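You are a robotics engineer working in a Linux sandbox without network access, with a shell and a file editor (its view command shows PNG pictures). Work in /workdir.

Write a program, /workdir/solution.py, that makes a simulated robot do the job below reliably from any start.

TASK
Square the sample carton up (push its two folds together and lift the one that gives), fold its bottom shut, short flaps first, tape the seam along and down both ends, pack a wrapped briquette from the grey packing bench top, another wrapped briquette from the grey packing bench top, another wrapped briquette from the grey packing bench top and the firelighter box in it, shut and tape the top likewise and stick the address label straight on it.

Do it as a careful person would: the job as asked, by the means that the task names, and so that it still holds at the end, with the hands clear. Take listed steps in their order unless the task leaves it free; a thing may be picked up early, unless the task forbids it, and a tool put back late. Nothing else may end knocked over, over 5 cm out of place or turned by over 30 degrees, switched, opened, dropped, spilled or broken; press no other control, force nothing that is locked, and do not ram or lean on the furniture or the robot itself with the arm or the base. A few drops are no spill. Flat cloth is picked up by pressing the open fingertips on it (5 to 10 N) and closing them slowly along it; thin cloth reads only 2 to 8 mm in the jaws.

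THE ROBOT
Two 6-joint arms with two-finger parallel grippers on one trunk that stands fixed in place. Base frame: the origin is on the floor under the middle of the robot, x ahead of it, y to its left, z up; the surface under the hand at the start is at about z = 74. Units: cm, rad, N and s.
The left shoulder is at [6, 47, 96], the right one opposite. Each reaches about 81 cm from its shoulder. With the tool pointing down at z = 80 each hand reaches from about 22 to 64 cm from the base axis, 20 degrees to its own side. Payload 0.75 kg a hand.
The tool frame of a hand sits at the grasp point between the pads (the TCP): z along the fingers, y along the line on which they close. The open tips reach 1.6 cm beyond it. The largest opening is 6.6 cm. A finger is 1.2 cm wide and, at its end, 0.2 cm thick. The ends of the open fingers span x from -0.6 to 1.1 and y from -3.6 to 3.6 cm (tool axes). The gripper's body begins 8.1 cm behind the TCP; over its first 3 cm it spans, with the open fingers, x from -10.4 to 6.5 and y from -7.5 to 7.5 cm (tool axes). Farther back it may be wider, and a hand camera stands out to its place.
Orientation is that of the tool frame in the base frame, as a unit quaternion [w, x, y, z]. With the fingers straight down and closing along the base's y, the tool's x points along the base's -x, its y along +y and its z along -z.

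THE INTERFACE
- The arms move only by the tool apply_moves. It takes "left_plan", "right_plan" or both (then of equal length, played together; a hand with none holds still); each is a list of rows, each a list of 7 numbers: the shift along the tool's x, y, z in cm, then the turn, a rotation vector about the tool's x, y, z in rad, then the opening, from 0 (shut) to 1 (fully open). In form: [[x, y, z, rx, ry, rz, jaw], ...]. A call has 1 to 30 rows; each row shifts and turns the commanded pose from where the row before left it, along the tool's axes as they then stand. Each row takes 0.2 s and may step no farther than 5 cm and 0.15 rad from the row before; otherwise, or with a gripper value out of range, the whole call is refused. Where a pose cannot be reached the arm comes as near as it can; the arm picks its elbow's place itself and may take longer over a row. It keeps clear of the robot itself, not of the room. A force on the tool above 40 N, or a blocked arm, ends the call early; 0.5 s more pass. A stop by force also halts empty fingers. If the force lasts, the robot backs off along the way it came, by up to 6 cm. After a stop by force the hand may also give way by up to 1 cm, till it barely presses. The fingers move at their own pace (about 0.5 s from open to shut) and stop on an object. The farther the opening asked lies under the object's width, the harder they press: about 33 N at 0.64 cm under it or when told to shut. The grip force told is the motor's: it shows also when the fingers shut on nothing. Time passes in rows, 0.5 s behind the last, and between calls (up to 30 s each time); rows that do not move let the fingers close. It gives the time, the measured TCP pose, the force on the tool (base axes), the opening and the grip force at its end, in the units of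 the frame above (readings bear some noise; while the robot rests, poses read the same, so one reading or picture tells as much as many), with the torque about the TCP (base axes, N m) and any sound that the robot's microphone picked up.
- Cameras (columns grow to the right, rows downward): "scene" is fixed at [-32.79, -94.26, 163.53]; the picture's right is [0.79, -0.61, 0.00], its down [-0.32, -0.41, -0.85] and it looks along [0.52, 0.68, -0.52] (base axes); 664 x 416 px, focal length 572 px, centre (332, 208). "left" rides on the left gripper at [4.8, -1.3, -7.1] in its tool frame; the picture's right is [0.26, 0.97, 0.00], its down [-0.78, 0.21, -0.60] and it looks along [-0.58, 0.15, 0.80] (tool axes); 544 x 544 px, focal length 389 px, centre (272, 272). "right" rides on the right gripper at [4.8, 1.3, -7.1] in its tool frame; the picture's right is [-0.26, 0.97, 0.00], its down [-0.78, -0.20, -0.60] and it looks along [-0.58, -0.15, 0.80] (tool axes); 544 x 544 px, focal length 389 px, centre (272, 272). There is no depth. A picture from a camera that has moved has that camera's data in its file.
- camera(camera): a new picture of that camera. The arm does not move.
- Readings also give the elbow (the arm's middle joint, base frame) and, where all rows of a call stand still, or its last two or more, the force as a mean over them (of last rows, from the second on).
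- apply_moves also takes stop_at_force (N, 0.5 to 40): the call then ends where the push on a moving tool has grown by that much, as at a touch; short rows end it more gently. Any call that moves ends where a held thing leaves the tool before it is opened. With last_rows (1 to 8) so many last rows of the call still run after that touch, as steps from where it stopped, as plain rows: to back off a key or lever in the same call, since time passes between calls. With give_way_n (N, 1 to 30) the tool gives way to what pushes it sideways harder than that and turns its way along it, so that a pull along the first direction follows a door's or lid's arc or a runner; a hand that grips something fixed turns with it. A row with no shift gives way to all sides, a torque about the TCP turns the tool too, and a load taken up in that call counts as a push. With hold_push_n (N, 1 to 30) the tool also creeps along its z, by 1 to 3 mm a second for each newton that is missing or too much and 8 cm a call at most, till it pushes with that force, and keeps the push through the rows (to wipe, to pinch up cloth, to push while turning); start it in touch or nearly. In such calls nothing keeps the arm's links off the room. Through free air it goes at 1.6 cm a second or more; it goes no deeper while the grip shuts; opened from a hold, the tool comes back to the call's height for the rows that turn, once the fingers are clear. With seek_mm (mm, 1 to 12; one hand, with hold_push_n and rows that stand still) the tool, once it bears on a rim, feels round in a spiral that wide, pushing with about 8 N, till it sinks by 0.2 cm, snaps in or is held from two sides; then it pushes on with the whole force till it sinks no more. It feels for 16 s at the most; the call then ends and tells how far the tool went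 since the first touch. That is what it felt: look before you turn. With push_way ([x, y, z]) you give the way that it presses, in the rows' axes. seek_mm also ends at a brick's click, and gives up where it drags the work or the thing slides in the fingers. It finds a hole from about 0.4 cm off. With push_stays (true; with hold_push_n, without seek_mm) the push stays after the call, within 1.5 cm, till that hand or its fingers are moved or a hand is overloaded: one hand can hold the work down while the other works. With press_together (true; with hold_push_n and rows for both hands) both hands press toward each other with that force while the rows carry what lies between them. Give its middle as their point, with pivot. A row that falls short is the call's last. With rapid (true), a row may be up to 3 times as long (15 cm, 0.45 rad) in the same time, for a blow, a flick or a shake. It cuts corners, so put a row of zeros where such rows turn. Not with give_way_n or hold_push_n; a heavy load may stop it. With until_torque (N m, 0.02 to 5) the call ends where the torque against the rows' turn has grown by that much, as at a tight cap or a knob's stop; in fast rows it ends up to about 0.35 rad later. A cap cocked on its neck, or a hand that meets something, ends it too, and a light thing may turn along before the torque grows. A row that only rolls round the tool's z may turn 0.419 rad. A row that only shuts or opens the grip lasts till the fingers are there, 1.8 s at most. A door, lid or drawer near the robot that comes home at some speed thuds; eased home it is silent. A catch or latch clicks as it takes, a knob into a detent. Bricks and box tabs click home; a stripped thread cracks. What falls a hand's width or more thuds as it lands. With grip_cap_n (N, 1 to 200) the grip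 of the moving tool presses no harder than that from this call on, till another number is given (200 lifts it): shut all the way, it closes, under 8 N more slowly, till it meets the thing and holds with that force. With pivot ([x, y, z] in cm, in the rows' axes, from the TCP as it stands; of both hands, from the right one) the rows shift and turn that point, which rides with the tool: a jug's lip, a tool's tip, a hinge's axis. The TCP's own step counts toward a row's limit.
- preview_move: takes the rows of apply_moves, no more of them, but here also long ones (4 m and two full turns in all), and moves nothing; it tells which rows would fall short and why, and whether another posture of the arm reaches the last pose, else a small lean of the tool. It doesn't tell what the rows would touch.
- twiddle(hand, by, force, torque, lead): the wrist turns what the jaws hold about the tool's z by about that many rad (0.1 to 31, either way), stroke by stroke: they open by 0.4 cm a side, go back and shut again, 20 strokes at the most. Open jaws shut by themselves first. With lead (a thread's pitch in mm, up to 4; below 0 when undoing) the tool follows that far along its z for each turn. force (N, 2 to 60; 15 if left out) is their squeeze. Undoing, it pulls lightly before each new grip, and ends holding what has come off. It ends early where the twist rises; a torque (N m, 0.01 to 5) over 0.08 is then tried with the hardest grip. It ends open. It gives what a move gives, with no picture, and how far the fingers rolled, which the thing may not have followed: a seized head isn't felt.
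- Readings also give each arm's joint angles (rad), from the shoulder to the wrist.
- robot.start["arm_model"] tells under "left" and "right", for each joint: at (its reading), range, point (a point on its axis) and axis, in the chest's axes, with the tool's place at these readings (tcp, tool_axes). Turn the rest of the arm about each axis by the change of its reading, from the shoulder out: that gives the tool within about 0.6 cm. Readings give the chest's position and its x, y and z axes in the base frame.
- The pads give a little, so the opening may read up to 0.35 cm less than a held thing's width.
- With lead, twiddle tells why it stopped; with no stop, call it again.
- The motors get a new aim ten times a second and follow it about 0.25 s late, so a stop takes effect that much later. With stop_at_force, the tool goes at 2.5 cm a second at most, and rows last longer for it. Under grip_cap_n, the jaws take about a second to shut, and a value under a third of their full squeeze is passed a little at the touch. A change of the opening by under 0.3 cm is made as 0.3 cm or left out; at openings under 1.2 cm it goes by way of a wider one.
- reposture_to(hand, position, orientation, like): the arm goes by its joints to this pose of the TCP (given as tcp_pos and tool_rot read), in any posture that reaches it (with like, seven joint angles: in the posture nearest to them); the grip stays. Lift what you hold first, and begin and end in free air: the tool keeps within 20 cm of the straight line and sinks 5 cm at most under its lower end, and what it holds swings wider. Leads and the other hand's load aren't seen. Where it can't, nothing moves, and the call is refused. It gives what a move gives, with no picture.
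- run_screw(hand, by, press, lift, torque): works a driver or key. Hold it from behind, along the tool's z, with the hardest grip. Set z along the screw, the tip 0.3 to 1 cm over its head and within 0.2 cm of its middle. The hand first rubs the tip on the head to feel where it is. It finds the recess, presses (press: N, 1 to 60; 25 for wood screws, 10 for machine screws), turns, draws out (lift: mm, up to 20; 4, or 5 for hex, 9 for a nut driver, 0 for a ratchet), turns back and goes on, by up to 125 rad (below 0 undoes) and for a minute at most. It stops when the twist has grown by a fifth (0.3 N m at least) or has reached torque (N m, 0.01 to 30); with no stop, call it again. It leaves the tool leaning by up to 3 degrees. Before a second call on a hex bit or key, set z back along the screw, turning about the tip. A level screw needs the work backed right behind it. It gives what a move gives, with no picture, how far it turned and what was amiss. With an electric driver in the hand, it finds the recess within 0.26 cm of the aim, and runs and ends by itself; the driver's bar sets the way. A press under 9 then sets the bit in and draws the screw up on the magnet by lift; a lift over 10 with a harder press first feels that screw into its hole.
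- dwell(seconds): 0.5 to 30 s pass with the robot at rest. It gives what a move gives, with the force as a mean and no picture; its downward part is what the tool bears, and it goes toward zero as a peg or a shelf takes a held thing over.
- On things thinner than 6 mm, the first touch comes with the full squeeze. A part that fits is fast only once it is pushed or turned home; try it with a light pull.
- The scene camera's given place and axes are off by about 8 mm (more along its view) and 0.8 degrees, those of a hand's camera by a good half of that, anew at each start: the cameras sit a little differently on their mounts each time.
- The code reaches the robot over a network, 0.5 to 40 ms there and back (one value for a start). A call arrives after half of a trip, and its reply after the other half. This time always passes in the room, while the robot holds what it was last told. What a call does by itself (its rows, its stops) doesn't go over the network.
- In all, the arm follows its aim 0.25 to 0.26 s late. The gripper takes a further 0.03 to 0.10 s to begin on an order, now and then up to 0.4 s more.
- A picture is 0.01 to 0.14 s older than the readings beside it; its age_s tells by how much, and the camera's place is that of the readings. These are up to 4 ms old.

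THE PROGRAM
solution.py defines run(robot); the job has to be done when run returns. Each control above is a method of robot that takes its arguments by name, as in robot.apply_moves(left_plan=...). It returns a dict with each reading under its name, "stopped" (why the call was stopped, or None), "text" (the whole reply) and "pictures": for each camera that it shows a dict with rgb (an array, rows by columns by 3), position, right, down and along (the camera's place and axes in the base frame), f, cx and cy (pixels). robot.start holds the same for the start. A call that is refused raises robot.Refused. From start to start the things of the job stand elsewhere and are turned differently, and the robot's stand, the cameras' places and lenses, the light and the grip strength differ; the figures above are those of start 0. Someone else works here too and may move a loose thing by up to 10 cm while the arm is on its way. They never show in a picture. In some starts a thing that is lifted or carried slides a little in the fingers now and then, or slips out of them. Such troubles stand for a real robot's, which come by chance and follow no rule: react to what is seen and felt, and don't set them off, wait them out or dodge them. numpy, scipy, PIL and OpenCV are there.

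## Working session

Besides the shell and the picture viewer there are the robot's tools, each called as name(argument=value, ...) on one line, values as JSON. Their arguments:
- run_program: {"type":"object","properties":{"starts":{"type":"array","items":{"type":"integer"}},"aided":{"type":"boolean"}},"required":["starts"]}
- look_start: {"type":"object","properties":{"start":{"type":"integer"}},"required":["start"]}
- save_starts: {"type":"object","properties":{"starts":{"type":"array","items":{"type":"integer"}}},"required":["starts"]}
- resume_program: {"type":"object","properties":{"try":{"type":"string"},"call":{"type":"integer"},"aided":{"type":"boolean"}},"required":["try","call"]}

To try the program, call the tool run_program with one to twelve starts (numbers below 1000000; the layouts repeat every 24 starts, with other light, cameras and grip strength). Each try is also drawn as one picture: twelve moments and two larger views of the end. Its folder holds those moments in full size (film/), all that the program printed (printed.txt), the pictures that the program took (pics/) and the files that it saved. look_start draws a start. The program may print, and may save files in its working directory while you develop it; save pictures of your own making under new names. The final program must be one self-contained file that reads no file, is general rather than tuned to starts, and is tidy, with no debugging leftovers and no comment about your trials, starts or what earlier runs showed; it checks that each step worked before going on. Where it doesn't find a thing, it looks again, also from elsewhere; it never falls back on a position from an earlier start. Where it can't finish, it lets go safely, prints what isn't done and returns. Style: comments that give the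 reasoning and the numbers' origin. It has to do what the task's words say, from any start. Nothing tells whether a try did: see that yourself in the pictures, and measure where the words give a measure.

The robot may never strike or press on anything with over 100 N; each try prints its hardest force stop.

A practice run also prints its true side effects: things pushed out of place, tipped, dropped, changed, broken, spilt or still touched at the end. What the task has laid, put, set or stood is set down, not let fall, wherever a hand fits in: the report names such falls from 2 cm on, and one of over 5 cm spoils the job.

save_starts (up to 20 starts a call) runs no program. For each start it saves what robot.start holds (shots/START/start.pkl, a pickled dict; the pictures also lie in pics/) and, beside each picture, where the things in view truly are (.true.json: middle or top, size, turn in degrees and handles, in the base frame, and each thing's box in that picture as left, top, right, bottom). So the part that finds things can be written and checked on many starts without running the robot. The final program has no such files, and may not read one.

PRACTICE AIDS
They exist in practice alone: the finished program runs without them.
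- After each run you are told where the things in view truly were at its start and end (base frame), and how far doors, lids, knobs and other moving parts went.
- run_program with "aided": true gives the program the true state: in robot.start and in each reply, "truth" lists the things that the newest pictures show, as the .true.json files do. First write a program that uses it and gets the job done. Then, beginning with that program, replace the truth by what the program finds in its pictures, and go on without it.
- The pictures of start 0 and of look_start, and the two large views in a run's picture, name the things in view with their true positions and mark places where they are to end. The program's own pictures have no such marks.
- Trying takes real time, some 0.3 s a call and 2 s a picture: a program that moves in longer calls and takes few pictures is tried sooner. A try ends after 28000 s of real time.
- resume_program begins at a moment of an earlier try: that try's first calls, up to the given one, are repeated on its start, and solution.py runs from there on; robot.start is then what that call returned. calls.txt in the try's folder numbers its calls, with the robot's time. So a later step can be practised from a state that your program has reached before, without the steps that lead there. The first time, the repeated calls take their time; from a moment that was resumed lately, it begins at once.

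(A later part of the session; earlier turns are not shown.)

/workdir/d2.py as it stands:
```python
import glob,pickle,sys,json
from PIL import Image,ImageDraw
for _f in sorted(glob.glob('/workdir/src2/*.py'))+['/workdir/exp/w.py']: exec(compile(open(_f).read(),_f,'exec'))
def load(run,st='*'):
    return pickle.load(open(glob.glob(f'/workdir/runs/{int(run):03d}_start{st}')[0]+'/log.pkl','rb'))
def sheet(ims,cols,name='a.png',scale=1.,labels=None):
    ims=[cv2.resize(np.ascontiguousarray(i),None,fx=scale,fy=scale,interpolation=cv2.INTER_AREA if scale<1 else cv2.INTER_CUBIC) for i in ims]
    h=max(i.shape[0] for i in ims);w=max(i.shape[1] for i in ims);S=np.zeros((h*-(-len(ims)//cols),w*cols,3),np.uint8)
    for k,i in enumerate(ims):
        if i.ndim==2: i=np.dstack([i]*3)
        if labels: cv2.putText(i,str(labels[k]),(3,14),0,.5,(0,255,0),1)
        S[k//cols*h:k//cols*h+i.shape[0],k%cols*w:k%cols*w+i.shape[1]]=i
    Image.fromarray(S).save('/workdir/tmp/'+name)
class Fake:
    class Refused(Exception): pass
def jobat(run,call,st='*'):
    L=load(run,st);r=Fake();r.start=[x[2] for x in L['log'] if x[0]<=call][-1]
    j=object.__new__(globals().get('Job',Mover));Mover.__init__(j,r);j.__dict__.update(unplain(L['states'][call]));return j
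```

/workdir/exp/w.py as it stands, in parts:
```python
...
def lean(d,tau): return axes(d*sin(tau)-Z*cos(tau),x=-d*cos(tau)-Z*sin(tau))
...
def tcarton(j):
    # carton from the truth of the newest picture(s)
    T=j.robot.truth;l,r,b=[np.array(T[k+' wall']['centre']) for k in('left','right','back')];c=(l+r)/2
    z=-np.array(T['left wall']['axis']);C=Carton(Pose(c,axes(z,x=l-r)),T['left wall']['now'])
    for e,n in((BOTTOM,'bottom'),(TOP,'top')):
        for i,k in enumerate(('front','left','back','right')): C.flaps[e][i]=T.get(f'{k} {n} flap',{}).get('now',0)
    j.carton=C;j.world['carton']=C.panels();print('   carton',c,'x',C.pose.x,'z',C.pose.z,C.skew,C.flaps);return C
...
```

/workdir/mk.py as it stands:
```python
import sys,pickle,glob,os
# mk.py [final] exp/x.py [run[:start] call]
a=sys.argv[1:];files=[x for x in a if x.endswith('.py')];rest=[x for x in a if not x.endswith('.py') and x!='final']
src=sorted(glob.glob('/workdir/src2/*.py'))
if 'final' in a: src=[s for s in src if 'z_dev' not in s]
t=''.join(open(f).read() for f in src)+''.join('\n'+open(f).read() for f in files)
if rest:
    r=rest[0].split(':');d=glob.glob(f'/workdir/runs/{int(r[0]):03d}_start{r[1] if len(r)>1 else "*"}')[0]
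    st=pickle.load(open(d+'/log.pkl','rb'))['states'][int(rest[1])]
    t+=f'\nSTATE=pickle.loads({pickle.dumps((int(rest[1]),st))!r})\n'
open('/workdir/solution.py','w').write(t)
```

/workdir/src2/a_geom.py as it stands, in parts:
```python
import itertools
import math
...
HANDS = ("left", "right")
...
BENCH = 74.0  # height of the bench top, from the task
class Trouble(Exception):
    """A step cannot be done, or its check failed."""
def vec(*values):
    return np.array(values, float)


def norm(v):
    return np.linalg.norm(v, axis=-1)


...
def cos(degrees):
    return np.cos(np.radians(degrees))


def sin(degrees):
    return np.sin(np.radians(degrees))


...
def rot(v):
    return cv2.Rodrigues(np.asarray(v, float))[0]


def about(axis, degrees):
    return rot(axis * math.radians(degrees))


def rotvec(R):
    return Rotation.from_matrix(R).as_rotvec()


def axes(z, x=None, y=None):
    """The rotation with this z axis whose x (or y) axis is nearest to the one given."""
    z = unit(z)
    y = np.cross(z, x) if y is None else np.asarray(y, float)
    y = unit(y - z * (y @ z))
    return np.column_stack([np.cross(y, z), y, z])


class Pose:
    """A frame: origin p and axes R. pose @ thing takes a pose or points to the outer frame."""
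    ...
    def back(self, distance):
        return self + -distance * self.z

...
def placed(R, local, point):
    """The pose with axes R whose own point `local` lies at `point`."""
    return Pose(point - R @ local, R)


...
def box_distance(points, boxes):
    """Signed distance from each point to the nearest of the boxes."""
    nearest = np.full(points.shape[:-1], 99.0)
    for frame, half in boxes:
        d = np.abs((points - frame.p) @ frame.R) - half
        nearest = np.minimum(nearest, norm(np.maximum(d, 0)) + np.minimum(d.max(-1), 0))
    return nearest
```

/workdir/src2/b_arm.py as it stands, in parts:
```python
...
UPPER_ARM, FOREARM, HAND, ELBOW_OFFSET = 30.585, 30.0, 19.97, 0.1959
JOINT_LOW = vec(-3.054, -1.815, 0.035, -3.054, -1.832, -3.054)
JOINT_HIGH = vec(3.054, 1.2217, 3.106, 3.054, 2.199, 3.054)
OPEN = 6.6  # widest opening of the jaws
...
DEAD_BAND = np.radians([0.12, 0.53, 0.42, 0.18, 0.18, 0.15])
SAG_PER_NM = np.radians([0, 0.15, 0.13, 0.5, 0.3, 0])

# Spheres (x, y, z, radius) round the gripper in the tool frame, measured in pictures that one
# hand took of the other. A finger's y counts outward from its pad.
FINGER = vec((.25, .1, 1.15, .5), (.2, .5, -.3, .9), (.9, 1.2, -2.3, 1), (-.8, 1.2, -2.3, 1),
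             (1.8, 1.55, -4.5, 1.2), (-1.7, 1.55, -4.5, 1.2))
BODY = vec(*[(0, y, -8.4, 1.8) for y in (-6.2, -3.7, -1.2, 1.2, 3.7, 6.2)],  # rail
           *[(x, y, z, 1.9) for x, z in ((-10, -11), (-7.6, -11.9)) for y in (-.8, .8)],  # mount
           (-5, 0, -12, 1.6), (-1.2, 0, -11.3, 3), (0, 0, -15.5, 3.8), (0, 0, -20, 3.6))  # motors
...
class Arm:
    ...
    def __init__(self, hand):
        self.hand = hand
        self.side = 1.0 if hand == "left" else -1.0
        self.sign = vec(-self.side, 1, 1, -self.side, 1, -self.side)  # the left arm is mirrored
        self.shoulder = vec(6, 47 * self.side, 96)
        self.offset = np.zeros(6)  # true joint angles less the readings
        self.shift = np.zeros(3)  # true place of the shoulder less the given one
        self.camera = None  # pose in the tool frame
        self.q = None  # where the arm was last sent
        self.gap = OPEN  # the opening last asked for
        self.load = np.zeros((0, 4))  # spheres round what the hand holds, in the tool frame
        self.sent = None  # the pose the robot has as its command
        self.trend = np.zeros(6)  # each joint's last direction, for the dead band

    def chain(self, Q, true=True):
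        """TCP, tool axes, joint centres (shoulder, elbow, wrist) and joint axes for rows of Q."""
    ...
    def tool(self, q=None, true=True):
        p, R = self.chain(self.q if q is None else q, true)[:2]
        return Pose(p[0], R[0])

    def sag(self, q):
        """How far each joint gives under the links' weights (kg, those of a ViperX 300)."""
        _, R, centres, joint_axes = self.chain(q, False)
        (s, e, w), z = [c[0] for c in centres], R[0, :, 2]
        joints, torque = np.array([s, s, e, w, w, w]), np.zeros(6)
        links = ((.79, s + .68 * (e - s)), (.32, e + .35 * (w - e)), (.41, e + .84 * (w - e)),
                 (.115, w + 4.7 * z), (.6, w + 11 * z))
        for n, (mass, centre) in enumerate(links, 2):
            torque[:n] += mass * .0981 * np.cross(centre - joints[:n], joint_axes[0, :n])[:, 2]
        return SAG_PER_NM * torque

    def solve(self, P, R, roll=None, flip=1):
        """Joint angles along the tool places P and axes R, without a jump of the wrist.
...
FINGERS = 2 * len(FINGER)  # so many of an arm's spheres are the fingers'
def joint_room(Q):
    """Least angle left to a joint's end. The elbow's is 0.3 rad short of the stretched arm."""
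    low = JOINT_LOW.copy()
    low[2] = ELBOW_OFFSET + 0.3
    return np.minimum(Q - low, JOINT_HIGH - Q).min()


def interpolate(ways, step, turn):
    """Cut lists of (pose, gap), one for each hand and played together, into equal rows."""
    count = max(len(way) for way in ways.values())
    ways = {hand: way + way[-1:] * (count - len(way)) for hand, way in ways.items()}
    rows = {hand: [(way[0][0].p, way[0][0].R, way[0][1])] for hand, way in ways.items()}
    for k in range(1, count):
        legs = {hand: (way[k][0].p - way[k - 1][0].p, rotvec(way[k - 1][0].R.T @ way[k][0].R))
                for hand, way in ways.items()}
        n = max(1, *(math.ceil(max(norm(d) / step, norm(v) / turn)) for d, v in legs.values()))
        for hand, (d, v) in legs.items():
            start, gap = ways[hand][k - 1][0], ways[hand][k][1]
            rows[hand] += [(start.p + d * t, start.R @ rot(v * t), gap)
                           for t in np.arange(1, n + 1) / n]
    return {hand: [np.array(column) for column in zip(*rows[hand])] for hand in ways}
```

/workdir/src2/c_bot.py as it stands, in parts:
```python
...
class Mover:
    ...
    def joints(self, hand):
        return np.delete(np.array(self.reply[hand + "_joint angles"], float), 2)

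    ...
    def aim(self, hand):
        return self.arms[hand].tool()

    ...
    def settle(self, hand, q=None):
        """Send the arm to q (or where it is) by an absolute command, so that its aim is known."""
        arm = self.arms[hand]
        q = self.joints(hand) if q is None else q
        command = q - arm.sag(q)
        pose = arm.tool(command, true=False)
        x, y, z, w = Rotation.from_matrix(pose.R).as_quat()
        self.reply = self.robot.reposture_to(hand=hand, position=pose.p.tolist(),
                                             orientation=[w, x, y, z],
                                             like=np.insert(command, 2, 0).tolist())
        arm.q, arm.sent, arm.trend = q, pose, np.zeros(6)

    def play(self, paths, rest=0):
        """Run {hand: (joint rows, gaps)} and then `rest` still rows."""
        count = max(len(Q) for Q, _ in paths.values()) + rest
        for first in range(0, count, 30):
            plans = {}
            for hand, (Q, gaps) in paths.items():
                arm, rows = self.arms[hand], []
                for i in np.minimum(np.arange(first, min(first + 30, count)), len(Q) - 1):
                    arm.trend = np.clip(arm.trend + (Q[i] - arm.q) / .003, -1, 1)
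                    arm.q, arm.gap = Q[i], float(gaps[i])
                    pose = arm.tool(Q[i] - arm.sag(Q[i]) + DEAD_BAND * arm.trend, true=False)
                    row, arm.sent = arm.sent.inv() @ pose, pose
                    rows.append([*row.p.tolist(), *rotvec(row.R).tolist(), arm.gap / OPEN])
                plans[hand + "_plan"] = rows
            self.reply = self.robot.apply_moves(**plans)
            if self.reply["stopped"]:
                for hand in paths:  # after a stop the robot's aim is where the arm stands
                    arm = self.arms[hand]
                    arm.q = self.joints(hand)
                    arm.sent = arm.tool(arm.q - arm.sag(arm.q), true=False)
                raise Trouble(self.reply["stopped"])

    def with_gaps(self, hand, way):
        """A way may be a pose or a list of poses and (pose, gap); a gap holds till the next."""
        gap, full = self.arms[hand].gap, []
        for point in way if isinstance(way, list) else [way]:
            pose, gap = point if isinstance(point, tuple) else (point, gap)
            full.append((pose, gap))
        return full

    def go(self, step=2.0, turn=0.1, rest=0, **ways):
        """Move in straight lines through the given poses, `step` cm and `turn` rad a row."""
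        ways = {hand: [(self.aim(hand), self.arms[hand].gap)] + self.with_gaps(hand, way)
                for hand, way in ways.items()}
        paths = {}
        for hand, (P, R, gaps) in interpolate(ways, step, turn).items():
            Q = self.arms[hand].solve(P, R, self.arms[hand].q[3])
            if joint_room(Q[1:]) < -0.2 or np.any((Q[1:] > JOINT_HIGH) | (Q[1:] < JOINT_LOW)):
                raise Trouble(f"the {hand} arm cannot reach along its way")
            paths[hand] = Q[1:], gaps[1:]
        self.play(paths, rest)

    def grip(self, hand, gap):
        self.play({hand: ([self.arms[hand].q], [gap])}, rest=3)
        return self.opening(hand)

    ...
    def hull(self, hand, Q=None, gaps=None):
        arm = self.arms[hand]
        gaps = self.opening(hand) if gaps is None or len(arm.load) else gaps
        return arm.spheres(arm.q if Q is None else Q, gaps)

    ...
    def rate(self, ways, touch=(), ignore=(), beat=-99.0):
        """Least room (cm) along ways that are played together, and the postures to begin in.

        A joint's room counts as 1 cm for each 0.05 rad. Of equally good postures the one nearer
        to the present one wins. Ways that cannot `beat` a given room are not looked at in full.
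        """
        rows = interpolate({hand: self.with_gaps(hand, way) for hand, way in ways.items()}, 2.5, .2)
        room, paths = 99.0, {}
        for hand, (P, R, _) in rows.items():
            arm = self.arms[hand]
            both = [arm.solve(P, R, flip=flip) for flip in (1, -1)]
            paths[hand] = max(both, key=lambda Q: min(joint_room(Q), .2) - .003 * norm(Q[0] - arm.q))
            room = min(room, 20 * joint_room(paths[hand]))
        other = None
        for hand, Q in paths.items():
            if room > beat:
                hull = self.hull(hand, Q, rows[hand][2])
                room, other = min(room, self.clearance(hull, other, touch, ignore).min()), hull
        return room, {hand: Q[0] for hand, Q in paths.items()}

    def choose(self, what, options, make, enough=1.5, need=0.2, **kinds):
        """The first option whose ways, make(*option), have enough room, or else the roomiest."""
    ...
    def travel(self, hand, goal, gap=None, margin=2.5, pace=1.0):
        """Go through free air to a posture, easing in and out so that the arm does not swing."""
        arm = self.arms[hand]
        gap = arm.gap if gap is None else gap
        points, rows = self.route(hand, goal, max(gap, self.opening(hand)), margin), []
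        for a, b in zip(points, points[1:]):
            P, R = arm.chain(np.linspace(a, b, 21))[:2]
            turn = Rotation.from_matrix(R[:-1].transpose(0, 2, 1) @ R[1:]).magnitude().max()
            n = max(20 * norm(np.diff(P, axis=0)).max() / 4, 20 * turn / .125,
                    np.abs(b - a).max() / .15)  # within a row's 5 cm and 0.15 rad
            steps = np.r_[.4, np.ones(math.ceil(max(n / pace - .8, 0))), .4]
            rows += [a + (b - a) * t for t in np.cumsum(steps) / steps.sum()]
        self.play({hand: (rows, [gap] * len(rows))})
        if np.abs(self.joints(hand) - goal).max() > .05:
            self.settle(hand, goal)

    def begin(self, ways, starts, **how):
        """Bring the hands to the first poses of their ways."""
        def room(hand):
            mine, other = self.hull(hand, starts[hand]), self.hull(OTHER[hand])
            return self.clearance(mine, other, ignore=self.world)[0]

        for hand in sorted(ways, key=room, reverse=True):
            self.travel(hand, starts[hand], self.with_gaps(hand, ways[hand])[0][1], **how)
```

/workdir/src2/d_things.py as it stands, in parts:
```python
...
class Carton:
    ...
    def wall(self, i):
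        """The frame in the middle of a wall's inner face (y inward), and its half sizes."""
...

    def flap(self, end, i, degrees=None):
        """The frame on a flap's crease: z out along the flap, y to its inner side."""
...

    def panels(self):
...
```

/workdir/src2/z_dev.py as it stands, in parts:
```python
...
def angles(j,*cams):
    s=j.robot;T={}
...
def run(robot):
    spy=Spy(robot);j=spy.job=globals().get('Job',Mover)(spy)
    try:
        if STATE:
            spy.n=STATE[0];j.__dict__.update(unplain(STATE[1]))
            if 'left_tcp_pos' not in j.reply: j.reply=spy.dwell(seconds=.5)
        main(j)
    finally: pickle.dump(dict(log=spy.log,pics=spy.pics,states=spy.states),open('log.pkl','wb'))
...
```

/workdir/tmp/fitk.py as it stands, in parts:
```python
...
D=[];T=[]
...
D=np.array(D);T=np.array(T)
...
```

```bash
cd /workdir && cat >> tmp/fitk.py <<'EOF'
im=np.full((640,1200,3),255,np.uint8)
for i in range(6):
    ox,oy=i%3*400+200,i//3*320+160;tg=D[:,6+i]/np.degrees(SAG_PER_NM[i]) if SAG_PER_NM[i] else 0*T[:,i]
    t=T[:,i];d=D[:,i]-D[:,6+i];sx=180/np.abs(t).max();sy=150/np.abs(d).max()
    cv2.line(im,(ox-190,oy),(ox+190,oy),(0,0,0));cv2.line(im,(ox,oy-150),(ox,oy+150),(0,0,0))
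    for a,b in zip(t,d): cv2.circle(im,(int(ox+a*sx),int(oy-b*sy)),2,(255,0,0),-1)
    cv2.putText(im,'%d Nm %.1f deg %.1f'%(i,np.abs(t).max(),np.abs(d).max()),(ox-190,oy-140),0,.5,(0,0,0))
sheet([im],1)
EOF
./py tmp/fitk.py >/dev/null
```

```text
(no output)
```

View /workdir/tmp/a.png

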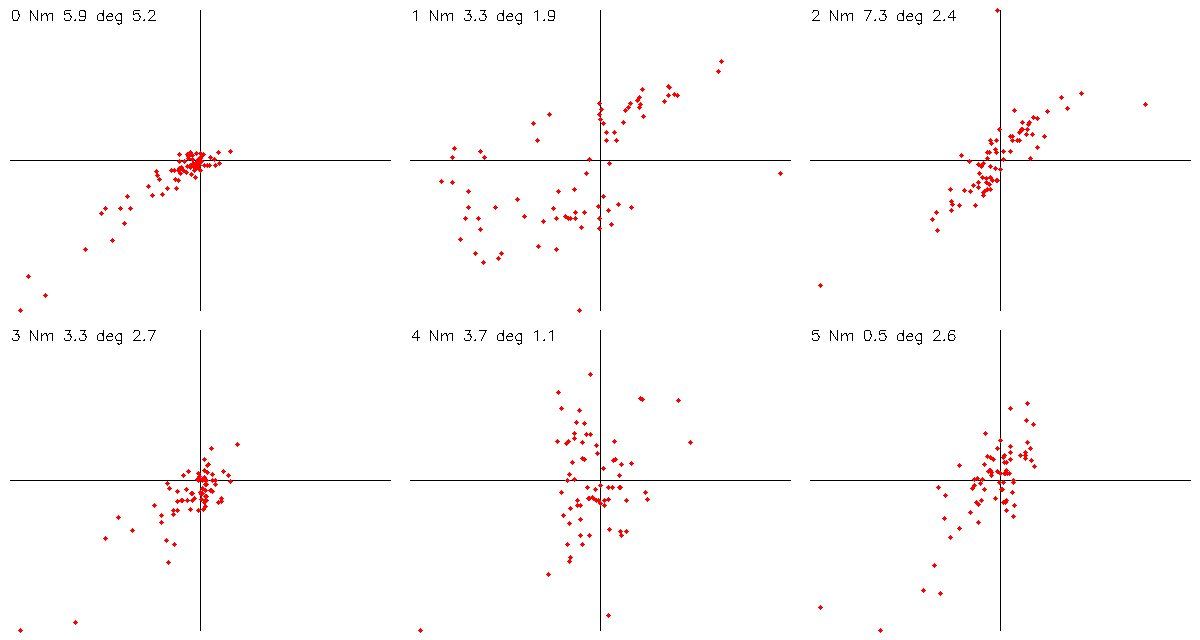

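```bash
cd /workdir && python3 - <<'EOF'
s=open('src2/b_arm.py').read()
s=s.replace('''SAG_PER_NM = np.radians([0, 0.15, 0.13, 0.5, 0.3, 0])
''','''SAG_PER_NM = np.radians([0, 0.15, 0.13, 0.5, 0.3, 0])
# Under a push they give way like springs (fitted to the torque readings). A hand presses with a
# chosen force, and stays in place, when its command lies that much beyond what it touches.
GIVE_PER_NM = np.radians([0.8, 0.2, 0.25, 0.9, 0.45, 5.0])
''')
s=s.replace('''        self.sent = None  # the pose''','''        self.push = np.zeros(6)  # the force (N) and torque (N cm) it was last told to exert
        self.sent = None  # the pose''')
s=s.replace('''    def sag(self, q):
        """How far each joint gives under the links' weights (kg, those of a ViperX 300)."""
        _, R, centres, joint_axes = self.chain(q, False)''','''    def sag(self, q, push=np.zeros(6)):
        """How far each joint gives under a push and the links' weights (kg, of a ViperX 300)."""
        p, R, centres, joint_axes = self.chain(q, False)''')
s=s.replace('''        return SAG_PER_NM * torque
''','''        pushing = ((np.cross(p - joints, push[:3]) + push[3:]) * joint_axes[0]).sum(1) / 100
        return SAG_PER_NM * torque - GIVE_PER_NM * pushing
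''')
i=s.index('def interpolate')
s=s[:i]+'''class Aim:
    """A point of a hand's way: its pose, its opening (None: as before) and the force it exerts."""

    def __init__(self, pose, gap=None, force=(0, 0, 0), at=(0, 0, 0)):
        self.pose, self.gap = pose, gap
        self.push = np.r_[force, np.cross(pose.R @ at, force)]


def interpolate(ways, step, turn):
    """Cut lists of aims, one for each hand and played together, into rows: P, R, gaps, pushes."""
    count = max(len(way) for way in ways.values())
    ways = {hand: way + way[-1:] * (count - len(way)) for hand, way in ways.items()}
    rows = {hand: [(a.pose.p, a.pose.R, a.gap, a.push)] for hand, (a, *_) in ways.items()}
    for k in range(1, count):
        legs = {hand: (b.pose.p - a.pose.p, rotvec(a.pose.R.T @ b.pose.R), b.push - a.push)
                for hand, way in ways.items() for a, b in [way[k - 1:k + 1]]}
        n = max(1, *(math.ceil(max(norm(d) / step, norm(v) / turn, norm(f[:3]) / 3))
                     for d, v, f in legs.values()))
        for hand, (d, v, f) in legs.items():
            a, b = ways[hand][k - 1:k + 1]
            rows[hand] += [(a.pose.p + d * t, a.pose.R @ rot(v * t), b.gap, a.push + f * t)
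                           for t in np.arange(1, n + 1) / n]
    return {hand: [np.array(column) for column in zip(*rows[hand])] for hand in ways}
'''
open('src2/b_arm.py','w').write(s)
s=open('src2/c_bot.py').read()
s=s.replace('''        """Run {hand: (joint rows, gaps)} and then `rest` still rows."""
        count = max(len(Q) for Q, _ in paths.values()) + rest''','''        """Run {hand: (joint rows, gaps, pushes)} and then `rest` still rows."""
        count = max(len(path[0]) for path in paths.values()) + rest''')
s=s.replace("for hand, (Q, gaps) in paths.items():","for hand, (Q, gaps, pushes) in paths.items():")
s=s.replace('''                    arm.q, arm.gap = Q[i], float(gaps[i])
                    pose = arm.tool(Q[i] - arm.sag(Q[i]) + DEAD_BAND * arm.trend, true=False)''','''                    arm.q, arm.gap, arm.push = Q[i], float(gaps[i]), pushes[i]
                    command = arm.q - arm.sag(arm.q, arm.push) + DEAD_BAND * arm.trend
                    pose = arm.tool(command, true=False)''')
s=s.replace('''                    arm.q = self.joints(hand)
''','''                    arm.q, arm.push = self.joints(hand), np.zeros(6)
''')
i=s.index('    def with_gaps');k=s.index('    def grip(')
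s=s[:i]+'''    def aims(self, hand, way):
        """A way may be a pose, an aim or a list of them; a gap holds till the next is given."""
        gap, full = self.arms[hand].gap, []
        for point in way if isinstance(way, list) else [way]:
            point = copy.copy(point) if isinstance(point, Aim) else Aim(point)
            gap = point.gap = gap if point.gap is None else point.gap
            full.append(point)
        return full

    def go(self, step=2.0, turn=0.1, rest=0, **ways):
        """Move in straight lines through the given aims, `step` cm and `turn` rad a row."""
        for hand, way in ways.items():
            ways[hand] = self.aims(hand, self.aim(hand)) + self.aims(hand, way)
            ways[hand][0].push = self.arms[hand].push
        paths = {}
        for hand, (P, R, gaps, pushes) in interpolate(ways, step, turn).items():
            Q = self.arms[hand].solve(P, R, self.arms[hand].q[3])
            if joint_room(Q[1:]) < -0.2 or np.any((Q[1:] > JOINT_HIGH) | (Q[1:] < JOINT_LOW)):
                raise Trouble(f"the {hand} arm cannot reach along its way")
            paths[hand] = Q[1:], gaps[1:], pushes[1:]
        self.play(paths, rest)

'''+s[k:]
s=s.replace("self.play({hand: ([self.arms[hand].q], [gap])}, rest=3)","arm = self.arms[hand]\n        self.play({hand: ([arm.q], [gap], [arm.push])}, rest=3)")
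s=s.replace("self.with_gaps(hand, way)","self.aims(hand, way)").replace("for hand, (P, R, _) in rows.items()","for hand, (P, R, *_) in rows.items()")
s=s.replace("self.play({hand: (rows, [gap] * len(rows))})","self.play({hand: (rows, [gap] * len(rows), np.zeros((len(rows), 6)))})")
s=s.replace("self.with_gaps(hand, ways[hand])[0][1]","self.aims(hand, ways[hand])[0].gap")
open('src2/c_bot.py','w').write(s)
s=open('src2/a_geom.py').read()
s=s.replace("import itertools","import copy\nimport itertools")
open('src2/a_geom.py','w').write(s)
EOF
cat >> exp/w.py <<'EOF'
def why(j,ways,touch=(),ignore=()):
    rows=interpolate({h:j.aims(h,w) for h,w in ways.items()},2.5,.2);H={}
    for h,(P,R,g,_) in rows.items():
        a=j.arms[h];both=[a.solve(P,R,flip=f) for f in(1,-1)];Q=max(both,key=joint_room)
        low=JOINT_LOW.copy();low[2]=ELBOW_OFFSET+.3;m=np.minimum(Q-low,JOINT_HIGH-Q);k=np.unravel_index(m.argmin(),m.shape)
        out=f'{h} n={len(Q)} joint{k[1]} row{k[0]} {20*m.min():.1f};';c,r=H[h]=j.hull(h,Q,g)
        for n,b in j.world.items():
            if n in ignore: continue
            d=box_distance(c,b)-r
            if n in touch: d[:,:FINGERS]=99;d[:,FINGERS+len(BODY)+9:]=99
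            k=np.unravel_index(d.argmin(),d.shape)
            if d.min()<2: out+=f' {n} row{k[0]} s{k[1]} {d.min():.1f};'
        print(out)
    if len(H)==2:
        (c,r),(c2,r2)=H['left'],H['right'];d=norm(c[:,:,None]-c2[:,None])-r[:,None]-r2-1;k=np.unravel_index(d.argmin(),d.shape);print('apart',[int(v) for v in k],d.min().round(1))
def wallhold(C,s,phi,gam,off=(0,0),out=0):
    # tool in the carton's frame on the wall at s*x; phi: where the mount side points (deg about x from carton z)
    up=about(X,phi)@Z;d=-s*X
    R=axes(d*cos(gam)-up*sin(gam),x=-up)
    return placed(R,vec(-.3 if gam>0 else .8,0,1.6),vec(s*(11.3+out),*off))
EOF
cat > exp/r1.py <<'EOF'
def rollways(j,goal,pl,gl0,gl1,pr,gr0,gr1,oz):
    C=j.carton;P0=C.pose;v=rotvec(P0.R.T@goal.R);W={}
    for h,s,phi,g0,g1 in(('left',1,pl,gl0,gl1),('right',-1,pr,gr0,gr1)):
        hold=lambda t,out=0:wallhold(C,s,phi,g0+(g1-g0)*t,(0,oz),out)
        w=[Aim(P0@hold(0,2.5),OPEN),P0@hold(0),Aim(P0@hold(0),force=-s*P0.x*10)]
        for t in np.linspace(0,1,7):
            P=Pose(P0.p+(goal.p-P0.p)*t,P0.R@rot(v*t));low=min((P@vec(a,b,c))[2] for a in(-11,11) for b in(-7.8,7.8) for c in(-12.7,12.7));P=P+Z*(BENCH+1.5-low)
            w.append(Aim(P@hold(t),force=-s*P.x*10))
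        w+=[Aim(goal@hold(1),force=-s*goal.x*10),goal@hold(1),goal@hold(1,2.5)];W[h]=w
    return W
def main(j):
    j.go(left=j.aim('left').back(4),right=j.aim('right').back(2))
    angles(j,'left','right','scene');C=tcarton(j)
    goal=Pose((35,15,86.6),axes(-Z,x=Y))
    opts=[(pl,35,g1,pr,35,g2,0) for pl in(-90,) for pr in(-90,) for g1 in(0,20,-20) for g2 in(0,20,-20)]
    for o in opts[:3]: why(j,rollways(j,goal,*o),ignore=('carton',))
    o,W,st=j.choose('roll',opts,lambda *o:rollways(j,goal,*o),ignore=('carton',),need=-.5);print(o)
    j.begin(W,st)
    for a,b in((1,3),(3,6),(6,10),(10,11),(11,13)):
        j.go(step=1,**{h:W[h][a:b] for h in HANDS});angles(j,'scene')
    angles(j,'left','right','scene');tcarton(j)
EOF
sed -i "s/            if 'left_tcp_pos' not in j.reply/            for a in j.arms.values(): a.__dict__.setdefault('push',np.zeros(6))\n&/" src2/z_dev.py
python3 mk.py exp/w.py exp/r1.py 22 42
```

```text
(no output)
```

resume_program(try="runs/022_start18", call=42, aided=true)

```text
start 18: the program ran to its end; ended at 57 s after 19 calls; force stops 0; side effects: none; picture: runs/024_start18/film.png
truly, at the start (base frame, cm): wrapped briquette middle [27.0, -18.9, 75.9], turned 2.0 degrees; sample carton inside top [30.0, 21.5, 81.8], turned -90.0 degrees; wrapped briquette middle [27.0, -26.3, 75.9], turned 4.0 degrees; wrapped briquette middle [27.0, -11.5, 75.9], turned 0.0 degrees; firelighter box middle [46.0, -27.4, 75.5], turned 174.0 degrees; address label middle [44.5, -14.5, 81.5], turned -90.0 degrees; sample carton left wall middle [34.5, 25.0, 74.8], turned to 2.0 degrees (shut 90.0, open 0.0); sample carton left top flap middle [43.0, 25.0, 74.8], turned to 0.0 degrees (shut 90.0, open 0.0); sample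 carton front top flap middle [43.4, 21.5, 74.2], turned to 0.0 degrees (shut 90.0, open 0.0); sample carton back wall middle [34.5, 6.5, 75.1], turned to 178.0 degrees (shut 90.0, open 0.0); sample carton back top flap middle [43.4, 6.5, 75.1], turned to 0.0 degrees (shut 90.0, open 0.0); sample carton left bottom flap middle [26.0, 25.0, 74.8], turned to 0.0 degrees (shut 90.0, open 0.0); sample carton front bottom flap middle [25.6, 21.5, 74.2], turned to 0.0 degrees (shut 90.0, open 0.0); sample carton right wall middle [34.5, 3.0, 74.4], turned to 2.0 degrees (shut 90.0, open 0.0); sample carton back bottom flap middle [25.6, 6.5, 75.1], turned to 0.0 degrees (shut 90.0, open 0.0); label feeder middle [47.1, -14.5, 77.7], turned -90.0 degrees
truly, at the end (base frame, cm): sample carton middle [28.2, 15.1, 86.6], turned -89.0 degrees; wrapped briquette middle [27.0, -18.9, 75.9], turned 2.0 degrees; sample carton inside top [35.8, 15.2, 91.1], turned -89.0 degrees; wrapped briquette middle [27.0, -26.3, 75.9], turned 4.0 degrees; wrapped briquette middle [27.0, -11.5, 75.9], turned 0.0 degrees; firelighter box middle [46.0, -27.4, 75.5], turned 174.0 degrees; address label middle [44.5, -14.5, 81.5], turned -90.0 degrees; sample carton left wall middle [35.8, 26.2, 86.6], turned to 88.7 degrees (shut 90.0, open 0.0); sample carton right wall middle [36.0, 3.8, 86.6], turned to 88.7 degrees (shut 90.0, open 0.0); sample carton right top flap middle [35.9, 3.8, 78.2], turned to -0.0 degrees (shut 90.0, open 0.0); sample carton left bottom flap middle [35.8, 26.2, 95.1], turned to 0.0 degrees (shut 90.0, open 0.0); sample carton left top flap middle [35.8, 26.2, 78.2], turned to 0.0 degrees (shut 90.0, open 0.0); sample carton right bottom flap middle [35.9, 3.8,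 95.1], turned to 0.0 degrees (shut 90.0, open 0.0); sample carton back wall middle [43.5, 14.9, 86.6], turned to 91.3 degrees (shut 90.0, open 0.0); sample carton front bottom flap middle [28.2, 15.1, 95.5], turned to 1.2 degrees (shut 90.0, open 0.0); sample carton front top flap middle [28.2, 15.1, 77.8], turned to 0.5 degrees (shut 90.0, open 0.0)
truly, parts that move: sample carton left wall turns from 90 (shut) to 0 (open) degrees: 2 at the start, 2 to 88.8 on the way, 88.7 at the end; sample carton left top flap turns from 90 (shut) to 0 (open) degrees: 0 at the start, 0 to 0 on the way, 0 at the end; sample carton front top flap turns from 90 (shut) to 0 (open) degrees: 0 at the start, 0 to 0.5 on the way, 0.5 at the end; sample carton back wall turns from 90 (shut) to 0 (open) degrees: 178 at the start, 91.2 to 178 on the way, 91.3 at the end; sample carton back top flap turns from 90 (shut) to 0 (open) degrees: 0 at the start, 0 to 0 on the way, 0 at the end; sample carton left bottom flap turns from 90 (shut) to 0 (open) degrees: 0 at the start, 0 to 0 on the way, 0 at the end; sample carton front bottom flap turns from 90 (shut) to 0 (open) degrees: 0 at the start, 0 to 1.2 on the way, 1.2 at the end; sample carton right wall turns from 90 (shut) to 0 (open) degrees: 2 at the start, 2 to 88.8 on the way, 88.7 at the end
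#43 l [34.5 32.2 78.9] d [-0.  -0.  -0.1] r0.1 F [ 2. -1. -4.] g 6.6  
#43 r [34.5 -2.9 91.2] d [-0.  -0.1 -0.4] r0.7 F [ 2.  3. -2.] g 6.6  
   #46 wall 88.3 bb=0 lb=0 rb=0 bt=0 lt=0 rt=-0 ([34.9, 14.3, 74.2], -90.0, 0)
   carton [34.95 14.1  81.9 ] x [ 0.  1. -0.] z [ 1. -0. -0.] 88.3 {-1: array([1.2, 0. , 0. , 0. ]), 1: array([ 0.4,  0. ,  0. , -0. ])}
left n=25 joint5 row0 7.5; gun row24 s17 1.5;
right n=25 joint1 row19 8.2; feeder row24 s12 1.8;
apart [19, 0, 6] 21.5
left n=25 joint5 row0 7.5; gun row24 s17 1.5;
right n=25 joint1 row19 6.1; feeder row24 s12 0.8;
apart [19, 0, 6] 21.7
left n=25 joint5 row0 7.5; gun row24 s17 1.5;
right n=25 joint1 row19 9.5; goods row24 s12 1.0;
apart [15, 6, 0] 21.6
(-90, 35, 0, -90, 35, 0, 0)
#47 l [34.9 29.4 82.6] d [-0.1  0.1 -0.1] r0.3 F [-1.  1. -4.] g 6.6  
#48 r [35.  -1.2 82.6] d [-0.1 -0.1  0.1] r0.3 F [0. 0. 2.] g 6.6  
#49 l [34.9 26.9 82.6] d [0.1 0.2 0.1] r0.4 F [-3. 12.  1.] g 6.6  
#49 r [35.   1.3 82.6] d [-0.   0.   0.2] r0.5 F [  0. -13.   1.] g 6.6  
   #50 wall 88.5 bb=0 fb=1 lb=0 rb=0 bt=0 lt=0 rt=-0 ([35.1, 14.5, 74.2], -90.0, 0)
#51 l [35.1 27.3 88.9] d [-0.1  0.1 -0.1] r0.3 F [-3. 12.  1.] g 6.6  
#51 r [35.1  1.5 88.9] d [ 0.  -0.1  0.2] r0.4 F [ -4. -14.   0.] g 6.6  
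   #52 wall 88.4 bb=0 lb=0 rb=0 bt=0 lt=0 rt=-0 ([31.0, 14.6, 81.8], -90.0, 30)
#53 l [35.8 27.9 88.2] d [-0.  -0.1  0.1] r0.5 F [ 1. 12.  1.] g 6.6  
#53 r [35.8  2.1 88.2] d [ 0.6 -0.4  0.1] r0.5 F [  1. -11.   1.] g 6.6  
   #54 wall 88.4 bb=0 fb=1 lb=0 rb=0 lt=0 rt=-0 ([28.3, 14.9, 88.5], -89.0, 90)
#55 l [35.8 27.9 86.6] d [-0.  -0.1  0.1] r0.3 F [-3. 10.  3.] g 6.6  
#55 r [35.8  2.1 86.6] d [ 0.4 -0.3  0.2] r0.6 F [ -2. -13.   2.] g 6.6  
   #56 wall 88.8 bb=0 fb=1 lb=0 rb=0 lt=0 rt=-0 ([28.3, 14.9, 86.9], -89.0, 90)
#57 l [35.8 30.4 86.6] d [ 0.1 -0.1  0.1] r0.3 F [-2. -0.  2.] g 6.6  
#57 r [35.8 -0.4 86.6] d [-0.1 -0.2 -0.5] r0.7 F [ 3.  2. -4.] g 6.6  
   #58 wall 88.7 fb=1 lb=0 rb=0 ft=0 lt=0 rt=-0 ([28.2, 15.1, 86.6], -89.0, 90)
   #61 wall 88.7 fb=1 lb=0 rb=0 ft=0 lt=0 rt=-0 ([28.2, 15.1, 86.6], -89.0, 90)
   carton [35.9 15.  86.6] x [-0.01  1.    0.  ] z [-0. -0. -1.] 88.7 {-1: array([1.2, 0. , 0. , 0. ]), 1: array([ 0.5,  0. ,  0. , -0. ])}
```

```bash
cd /workdir && cat >> exp/w.py <<'EOF'
def poke(p,d,tau,roll):
    # closed fingers leaning tau from the vertical, pointing along d; ball of the tip at p
    return placed(lean(d,tau)@about(Z,roll),vec(.25,0,1.15),p)
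def foldway(C,end,i,angs,r,t0,t1,roll,side=0,gap=0):
    d=C.wall(i)[0].y
    return [Aim(poke(C.flap(end,i,a)@vec(side,-.8,r),d,t0+(t1-t0)*np.clip(a/135,0,1),roll),gap) for a in angs]
EOF
cat > exp/f1.py <<'EOF'
def main(j):
    C=j.carton
    angs=[-20,0,20,45,70,90,112,135]
    mk=lambda r,t0,t1,rl,rr:{'left':foldway(C,-1,1,angs,r,t0,t1,rl),'right':foldway(C,-1,3,angs,r,t0,t1,rr)}
    P=C.panels();j.world['long']=P[0:3]+P[6:9]+[P[3],P[9]]
    o,W,st=j.choose('fold',[(4.,50,t1,rl,rr) for t1 in(18,) for rl in(135,-135,110,-110,90,-90) for rr in(135,-135,110,-110,90,-90)],mk,ignore=('carton',),touch=('long',),need=-1);print(o);why(j,W,ignore=('carton',))
    del j.world['long']
    j.go(left=j.aim('left').back(3),right=j.aim('right').back(3))
    j.begin(W,st)
    for seq in ([0,20,45],[20,-10],[20,45,70,90],[70,45,20],[45,70,90,112,135],[112,90,60]):
        angs=seq;j.go(step=.7,**mk(*o));angles(j,'left','right')
    angles(j,'left','right','scene');tcarton(j)
EOF
python3 mk.py exp/w.py exp/f1.py 24 61
```

```text
(no output)
```

resume_program(try="runs/024_start18", call=61, aided=true)

```text
start 18: the program ran to its end; ended at 91 s after 26 calls; force stops 0; side effects: none; picture: runs/025_start18/film.png
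truly, at the start (base frame, cm): wrapped briquette middle [27.0, -18.9, 75.9], turned 2.0 degrees; sample carton inside top [30.0, 21.5, 81.8], turned -90.0 degrees; wrapped briquette middle [27.0, -26.3, 75.9], turned 4.0 degrees; wrapped briquette middle [27.0, -11.5, 75.9], turned 0.0 degrees; firelighter box middle [46.0, -27.4, 75.5], turned 174.0 degrees; address label middle [44.5, -14.5, 81.5], turned -90.0 degrees; sample carton left wall middle [34.5, 25.0, 74.8], turned to 2.0 degrees (shut 90.0, open 0.0); sample carton left top flap middle [43.0, 25.0, 74.8], turned to 0.0 degrees (shut 90.0, open 0.0); sample carton front top flap middle [43.4, 21.5, 74.2], turned to 0.0 degrees (shut 90.0, open 0.0); sample carton back wall middle [34.5, 6.5, 75.1], turned to 178.0 degrees (shut 90.0, open 0.0); sample carton back top flap middle [43.4, 6.5, 75.1], turned to 0.0 degrees (shut 90.0, open 0.0); sample carton left bottom flap middle [26.0, 25.0, 74.8], turned to 0.0 degrees (shut 90.0, open 0.0); sample carton front bottom flap middle [25.6, 21.5, 74.2], turned to 0.0 degrees (shut 90.0, open 0.0); sample carton right wall middle [34.5, 3.0, 74.4], turned to 2.0 degrees (shut 90.0, open 0.0); sample carton back bottom flap middle [25.6, 6.5, 75.1], turned to 0.0 degrees (shut 90.0, open 0.0); label feeder middle [47.1, -14.5, 77.7], turned -90.0 degrees
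truly, at the end (base frame, cm): sample carton middle [38.1, 15.7, 86.6], turned -92.0 degrees; wrapped briquette middle [27.0, -18.9, 75.9], turned 2.0 degrees; sample carton inside top [45.8, 15.5, 91.1], turned -92.0 degrees; wrapped briquette middle [27.0, -26.3, 75.9], turned 4.0 degrees; wrapped briquette middle [27.0, -11.5, 75.9], turned 0.0 degrees; firelighter box middle [46.0, -27.4, 75.5], turned 174.0 degrees; address label middle [44.5, -14.5, 81.5], turned -90.0 degrees; sample carton front top flap middle [38.2, 15.7, 77.8], turned to 0.7 degrees (shut 90.0, open 0.0); sample carton front bottom flap middle [38.2, 15.7, 95.5], turned to 1.4 degrees (shut 90.0, open 0.0); sample carton right wall middle [45.2, 3.2, 86.6], turned to 81.2 degrees (shut 90.0, open 0.0); sample carton right top flap middle [45.2, 3.2, 78.2], turned to -0.0 degrees (shut 90.0, open 0.0); sample carton left wall middle [46.1, 25.5, 86.6], turned to 81.2 degrees (shut 90.0, open 0.0); sample carton left top flap middle [46.1, 25.5, 78.2], turned to 0.0 degrees (shut 90.0, open 0.0); sample carton right bottom flap middle [45.3, 3.5, 95.1], turned to 5.2 degrees (shut 90.0, open 0.0); sample carton left bottom flap middle [46.1, 25.5, 95.1], turned to 0.0 degrees (shut 90.0, open 0.0); sample carton back wall middle [53.2, 12.9, 86.6], turned to 98.8 degrees (shut 90.0, open 0.0)
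truly, parts that move: sample carton left wall turns from 90 (shut) to 0 (open) degrees: 2 at the start, 2 to 88.8 on the way, 81.2 at the end; sample carton left top flap turns from 90 (shut) to 0 (open) degrees: 0 at the start, 0 to 0 on the way, 0 at the end; sample carton front top flap turns from 90 (shut) to 0 (open) degrees: 0 at the start, -5.1 to 1.1 on the way, 0.7 at the end; sample carton back wall turns from 90 (shut) to 0 (open) degrees: 178 at the start, 91.2 to 178 on the way, 98.8 at the end; sample carton back top flap turns from 90 (shut) to 0 (open) degrees: 0 at the start, 0 to 0 on the way, 0 at the end; sample carton left bottom flap turns from 90 (shut) to 0 (open) degrees: 0 at the start, 0 to 0 on the way, 0 at the end; sample carton front bottom flap turns from 90 (shut) to 0 (open) degrees: 0 at the start, 0 to 1.8 on the way, 1.4 at the end; sample carton right wall turns from 90 (shut) to 0 (open) degrees: 2 at the start, 2 to 88.8 on the way, 81.2 at the end
(4.0, 50, 18, 135, 110)
left n=8 joint2 row1 9.1; robot row1 s19 -0.4; long row4 s10 -0.9;
right n=8 joint1 row7 8.3; long row6 s11 -1.3;
apart [7, 17, 17] 9.0
#62 l [35.8 33.4 86.6] d [ 0.2 -0.1 -0. ] r0.2 F [-3. -2.  2.] g 6.6  
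#62 r [35.8 -3.4 86.6] d [-0.1 -0.2 -0.4] r0.7 F [ 1.  2. -4.] g 6.6  
#63 r [ 41.4 -12.9  95.4] d [-0.1  0.1 -0. ] r0.4 F [-2. -2.  0.] g 0.0  
#64 r [27.   0.  82.5] d [ 0.1 -0.   0.3] r0.5 F [-1. -2.  1.] g 0.0  
#65 l [32.6 30.  84.3] d [ 0.1  0.1 -0. ] r0.2 F [1. 0. 1.] g 0.0  
#66 l [26.6 28.2 82.6] d [ 0.1  0.  -0.1] r0.2 F [2. 0. 3.] g 0.0  
#67 l [26.7 23.7 82.6] d [ 0.7  0.9 -0. ] r3.4 F [-0.  9. -2.] g 0.0  
#67 r [27.1  4.6 82.8] d [ 0.8 -0.6  0.3] r2.1 F [ -2. -11.   3.] g 0.0  
   #69 wall 86.9 fb=1 lb=0 rb=8 ft=-1 lt=0 rt=-0 ([29.9, 15.6, 86.6], -91.0, 90)
#70 l [26.3 27.6 82.6] d [-0.  -0.   0.1] r0.3 F [ 1. -0.  2.] g 0.0  
#70 r [26.7  0.7 82.5] d [-0.2 -0.1 -0.3] r0.4 F [ 2.  5. -2.] g 0.0  
   #72 wall 86.7 fb=1 lb=0 rb=1 ft=0 lt=0 rt=-0 ([29.5, 15.3, 86.6], -90.0, 90)
#73 l [29.3 21.8 82.7] d [ 1.8  2.7 -0.4] r9.1 F [-10.  26.   4.] g 0.0  
#73 r [29.7  6.5 83. ] d [ 6.  -3.4  0.3] r11.4 F [  0. -26.   5.] g 0.0  
   #75 wall 63.9 fb=2 lb=0 rb=18 ft=-5 lt=0 rt=-0 ([36.6, 15.3, 86.6], -77.0, 90)
#76 l [26.  25.4 82.6] d [0.  0.1 0. ] r0.3 F [ 0. -1.  1.] g 0.0  
#76 r [26.5  2.8 82.7] d [-0.1 -0.2 -0.4] r0.8 F [ 2.  4. -2.] g 0.0  
   #78 wall 68.7 fb=1 lb=0 rb=5 ft=1 lt=0 rt=-0 ([35.0, 15.9, 86.6], -79.0, 90)
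#79 l [32.3 22.2 82.8] d [0.  0.2 0.1] r0.3 F [-3.  3.  0.] g 0.0  
#79 r [32.7  6.1 83.1] d [ 0.  -0.2  0.5] r0.4 F [-3. -5.  1.] g 0.0  
   #81 wall 81.2 bb=-1 fb=1 lb=0 rb=5 ft=1 lt=0 rt=-0 ([38.1, 15.7, 86.6], -92.0, 90)
#82 l [27.4 22.8 82.6] d [ 0. -0.  0.] r0.5 F [ 3. -1. -2.] g 0.0  
#82 r [27.8  5.4 82.9] d [-0.  -0.2 -0.5] r0.9 F [ 2.  4. -3.] g 0.0  
   #84 wall 81.2 fb=1 lb=0 rb=5 ft=1 lt=0 rt=-0 ([38.1, 15.7, 86.6], -92.0, 90)
   #87 wall 81.2 fb=1 lb=0 rb=5 ft=1 lt=0 rt=-0 ([38.1, 15.7, 86.6], -92.0, 90)
   carton [45.65 14.35 86.6 ] x [ 0.04  1.   -0.  ] z [-0. -0. -1.] 81.2 {-1: array([ 1.4,  0. , -1.4,  5.2]), 1: array([ 0.7,  0. ,  0. , -0. ])}
```

```bash
cd /workdir && sed -i "s/^    C=j.carton$/    angles(j,'left','right','scene');C=tcarton(j)/" exp/f1.py && python3 mk.py exp/w.py exp/f1.py 24 61
```

```text
(no output)
```

resume_program(try="runs/024_start18", call=61, aided=true)

```text
start 18: the program ran to its end; ended at 82 s after 27 calls; force stops 0; side effects: order carton right bottom is still touched; picture: runs/026_start18/film.png
truly, at the start (base frame, cm): wrapped briquette middle [27.0, -18.9, 75.9], turned 2.0 degrees; sample carton inside top [30.0, 21.5, 81.8], turned -90.0 degrees; wrapped briquette middle [27.0, -26.3, 75.9], turned 4.0 degrees; wrapped briquette middle [27.0, -11.5, 75.9], turned 0.0 degrees; firelighter box middle [46.0, -27.4, 75.5], turned 174.0 degrees; address label middle [44.5, -14.5, 81.5], turned -90.0 degrees; sample carton left wall middle [34.5, 25.0, 74.8], turned to 2.0 degrees (shut 90.0, open 0.0); sample carton left top flap middle [43.0, 25.0, 74.8], turned to 0.0 degrees (shut 90.0, open 0.0); sample carton front top flap middle [43.4, 21.5, 74.2], turned to 0.0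 degrees (shut 90.0, open 0.0); sample carton back wall middle [34.5, 6.5, 75.1], turned to 178.0 degrees (shut 90.0, open 0.0); sample carton back top flap middle [43.4, 6.5, 75.1], turned to 0.0 degrees (shut 90.0, open 0.0); sample carton left bottom flap middle [26.0, 25.0, 74.8], turned to 0.0 degrees (shut 90.0, open 0.0); sample carton front bottom flap middle [25.6, 21.5, 74.2], turned to 0.0 degrees (shut 90.0, open 0.0); sample carton right wall middle [34.5, 3.0, 74.4], turned to 2.0 degrees (shut 90.0, open 0.0); sample carton back bottom flap middle [25.6, 6.5, 75.1], turned to 0.0 degrees (shut 90.0, open 0.0); label feeder middle [47.1, -14.5, 77.7], turned -90.0 degrees
truly, at the end (base frame, cm): sample carton middle [28.7, 14.9, 86.6], turned -88.0 degrees; wrapped briquette middle [27.0, -18.9, 75.9], turned 2.0 degrees; sample carton inside top [36.4, 15.1, 91.1], turned -88.0 degrees; wrapped briquette middle [27.0, -26.3, 75.9], turned 4.0 degrees; wrapped briquette middle [27.0, -11.5, 75.9], turned 0.0 degrees; firelighter box middle [46.0, -27.4, 75.5], turned 174.0 degrees; address label middle [44.5, -14.5, 81.5], turned -90.0 degrees; sample carton right bottom flap middle [36.7, 7.1, 93.0], turned to 64.3 degrees (shut 90.0, open 0.0); sample carton left bottom flap middle [36.0, 22.6, 93.0], turned to 64.3 degrees (shut 90.0, open 0.0); sample carton right wall middle [36.7, 3.6, 86.6], turned to 87.4 degrees (shut 90.0, open 0.0); sample carton left wall middle [36.1, 26.0, 86.6], turned to 87.4 degrees (shut 90.0, open 0.0); sample carton front bottom flap middle [28.6, 14.9, 95.5], turned to -1.5 degrees (shut 90.0, open 0.0); sample carton back bottom flap middle [44.2, 14.7, 95.5], turned to -1.5 degrees (shut 90.0, open 0.0); sample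 carton back wall middle [44.1, 14.7, 86.6], turned to 92.6 degrees (shut 90.0, open 0.0); sample carton right top flap middle [36.7, 3.6, 78.2], turned to -0.0 degrees (shut 90.0, open 0.0); sample carton left top flap middle [36.1, 26.0, 78.2], turned to 0.0 degrees (shut 90.0, open 0.0)
truly, parts that move: sample carton left wall turns from 90 (shut) to 0 (open) degrees: 2 at the start, 2 to 88.7 on the way, 87.4 at the end; sample carton left top flap turns from 90 (shut) to 0 (open) degrees: 0 at the start, 0 to 0 on the way, 0 at the end; sample carton front top flap turns from 90 (shut) to 0 (open) degrees: 0 at the start, 0 to 0.5 on the way, 0.5 at the end; sample carton back wall turns from 90 (shut) to 0 (open) degrees: 178 at the start, 91.3 to 178 on the way, 92.6 at the end; sample carton back top flap turns from 90 (shut) to 0 (open) degrees: 0 at the start, 0 to 0 on the way, 0 at the end; sample carton left bottom flap turns from 90 (shut) to 0 (open) degrees: 0 at the start, 0 to 126.3 on the way, 64.3 at the end; sample carton front bottom flap turns from 90 (shut) to 0 (open) degrees: 0 at the start, -2.4 to 1.2 on the way, -1.5 at the end; sample carton right wall turns from 90 (shut) to 0 (open) degrees: 2 at the start, 2 to 88.7 on the way, 87.4 at the end
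   #64 wall 88.7 fb=1 lb=0 rb=0 ft=0 lt=0 rt=-0 ([28.2, 15.1, 86.6], -89.0, 90)
   carton [35.9 15.  86.6] x [-0.01  1.    0.  ] z [-0. -0. -1.] 88.7 {-1: array([1.2, 0. , 0. , 0. ]), 1: array([ 0.5,  0. ,  0. , -0. ])}
(4.0, 50, 18, -110, 110)
left n=8 joint2 row0 18.1; long row7 s3 0.1;
right n=8 joint2 row7 5.5; long row7 s9 0.1;
apart [7, 12, 17] 5.6
#65 l [35.8 33.4 86.6] d [ 0.2 -0.1  0. ] r0.2 F [-3. -2.  1.] g 6.6  
#65 r [35.8 -3.4 86.6] d [-0.1 -0.2 -0.4] r0.6 F [ 1.  2. -4.] g 6.6  
#66 r [36.2  0.9 95.5] d [-0.   0.   0.3] r0.3 F [-2. -4. -0.] g 0.0  
#67 l [36.1 29.1 95.5] d [-0.1  0.1 -0.1] r0.3 F [-3.  1.  0.] g 0.0  
#68 l [36.  24.5 95.5] d [0.6 1.  0. ] r1.1 F [-4.  8.  2.] g 0.0  
#68 r [36.3  5.5 95.5] d [ 1.4 -1.1  0.3] r1.8 F [ -3. -10.   0.] g 0.0  
   #70 wall 86.4 bb=0 fb=1 lb=33 rb=32 lt=0 rt=-0 ([29.1, 15.1, 86.6], -87.0, 90)
#71 l [36.1 28.4 95.8] d [ 0.  -0.   0.1] r0.4 F [1. 0. 2.] g 0.0  
#71 r [36.2  1.6 95.8] d [-0.1 -0.1 -0.3] r0.6 F [ 4.  5. -1.] g 0.0  
   #73 wall 86.4 bb=0 fb=1 lb=13 rb=13 lt=0 rt=-0 ([28.4, 15.2, 86.6], -89.0, 90)
#74 l [36.  22.6 93.1] d [0.8 0.7 0.7] r1.9 F [-2.  6.  8.] g 0.0  
#74 r [36.3  7.4 93.1] d [ 1.4 -1.   1. ] r1.7 F [ -4. -11.   5.] g 0.0  
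   #76 wall 86.8 bb=-2 fb=-2 lb=74 rb=71 lt=0 rt=-0 ([29.5, 14.9, 86.6], -87.0, 90)
#77 l [36.  26.3 96.1] d [-0. -0.  0.] r0.2 F [ 3. -0. -0.] g 0.0  
#77 r [36.2  3.7 96.1] d [-0.  -0.  -0.3] r0.6 F [ 4.  4. -0.] g 0.0  
   #79 wall 87.0 bb=-2 fb=-2 lb=36 rb=34 lt=0 rt=-0 ([28.6, 14.9, 86.6], -88.0, 90)
#80 l [36.  23.  90.1] d [-0.1 -0.4  0.3] r0.7 F [-4. -0.  3.] g 0.0  
#80 r [36.3  7.  90.1] d [0.1 0.2 1.1] r1.5 F [-2. -3.  3.] g 0.0  
   #82 wall 87.4 bb=-2 fb=-2 lb=126 rb=113 lt=0 rt=-0 ([28.7, 15.0, 86.6], -88.0, 90)
#83 l [36.  23.7 94.9] d [ 0.  -0.1  0. ] r0.2 F [ 4. -2. -0.] g 0.0  
#83 r [36.3  6.3 94.9] d [-0.1 -0.1 -0.3] r0.4 F [3. 5. 1.] g 0.0  
   #85 wall 87.4 bb=-2 fb=-2 lb=64 rb=64 lt=0 rt=-0 ([28.7, 14.9, 86.6], -88.0, 90)
   #88 wall 87.4 bb=-2 fb=-2 lb=64 rb=64 lt=0 rt=-0 ([28.7, 14.9, 86.6], -88.0, 90)
   carton [36.4 14.8 86.6] x [-0.03  1.    0.  ] z [-0. -0. -1.] 87.4 {-1: array([-1.5, 64.3, -1.5, 64.3]), 1: array([ 0.5,  0. ,  0. , -0. ])}
```

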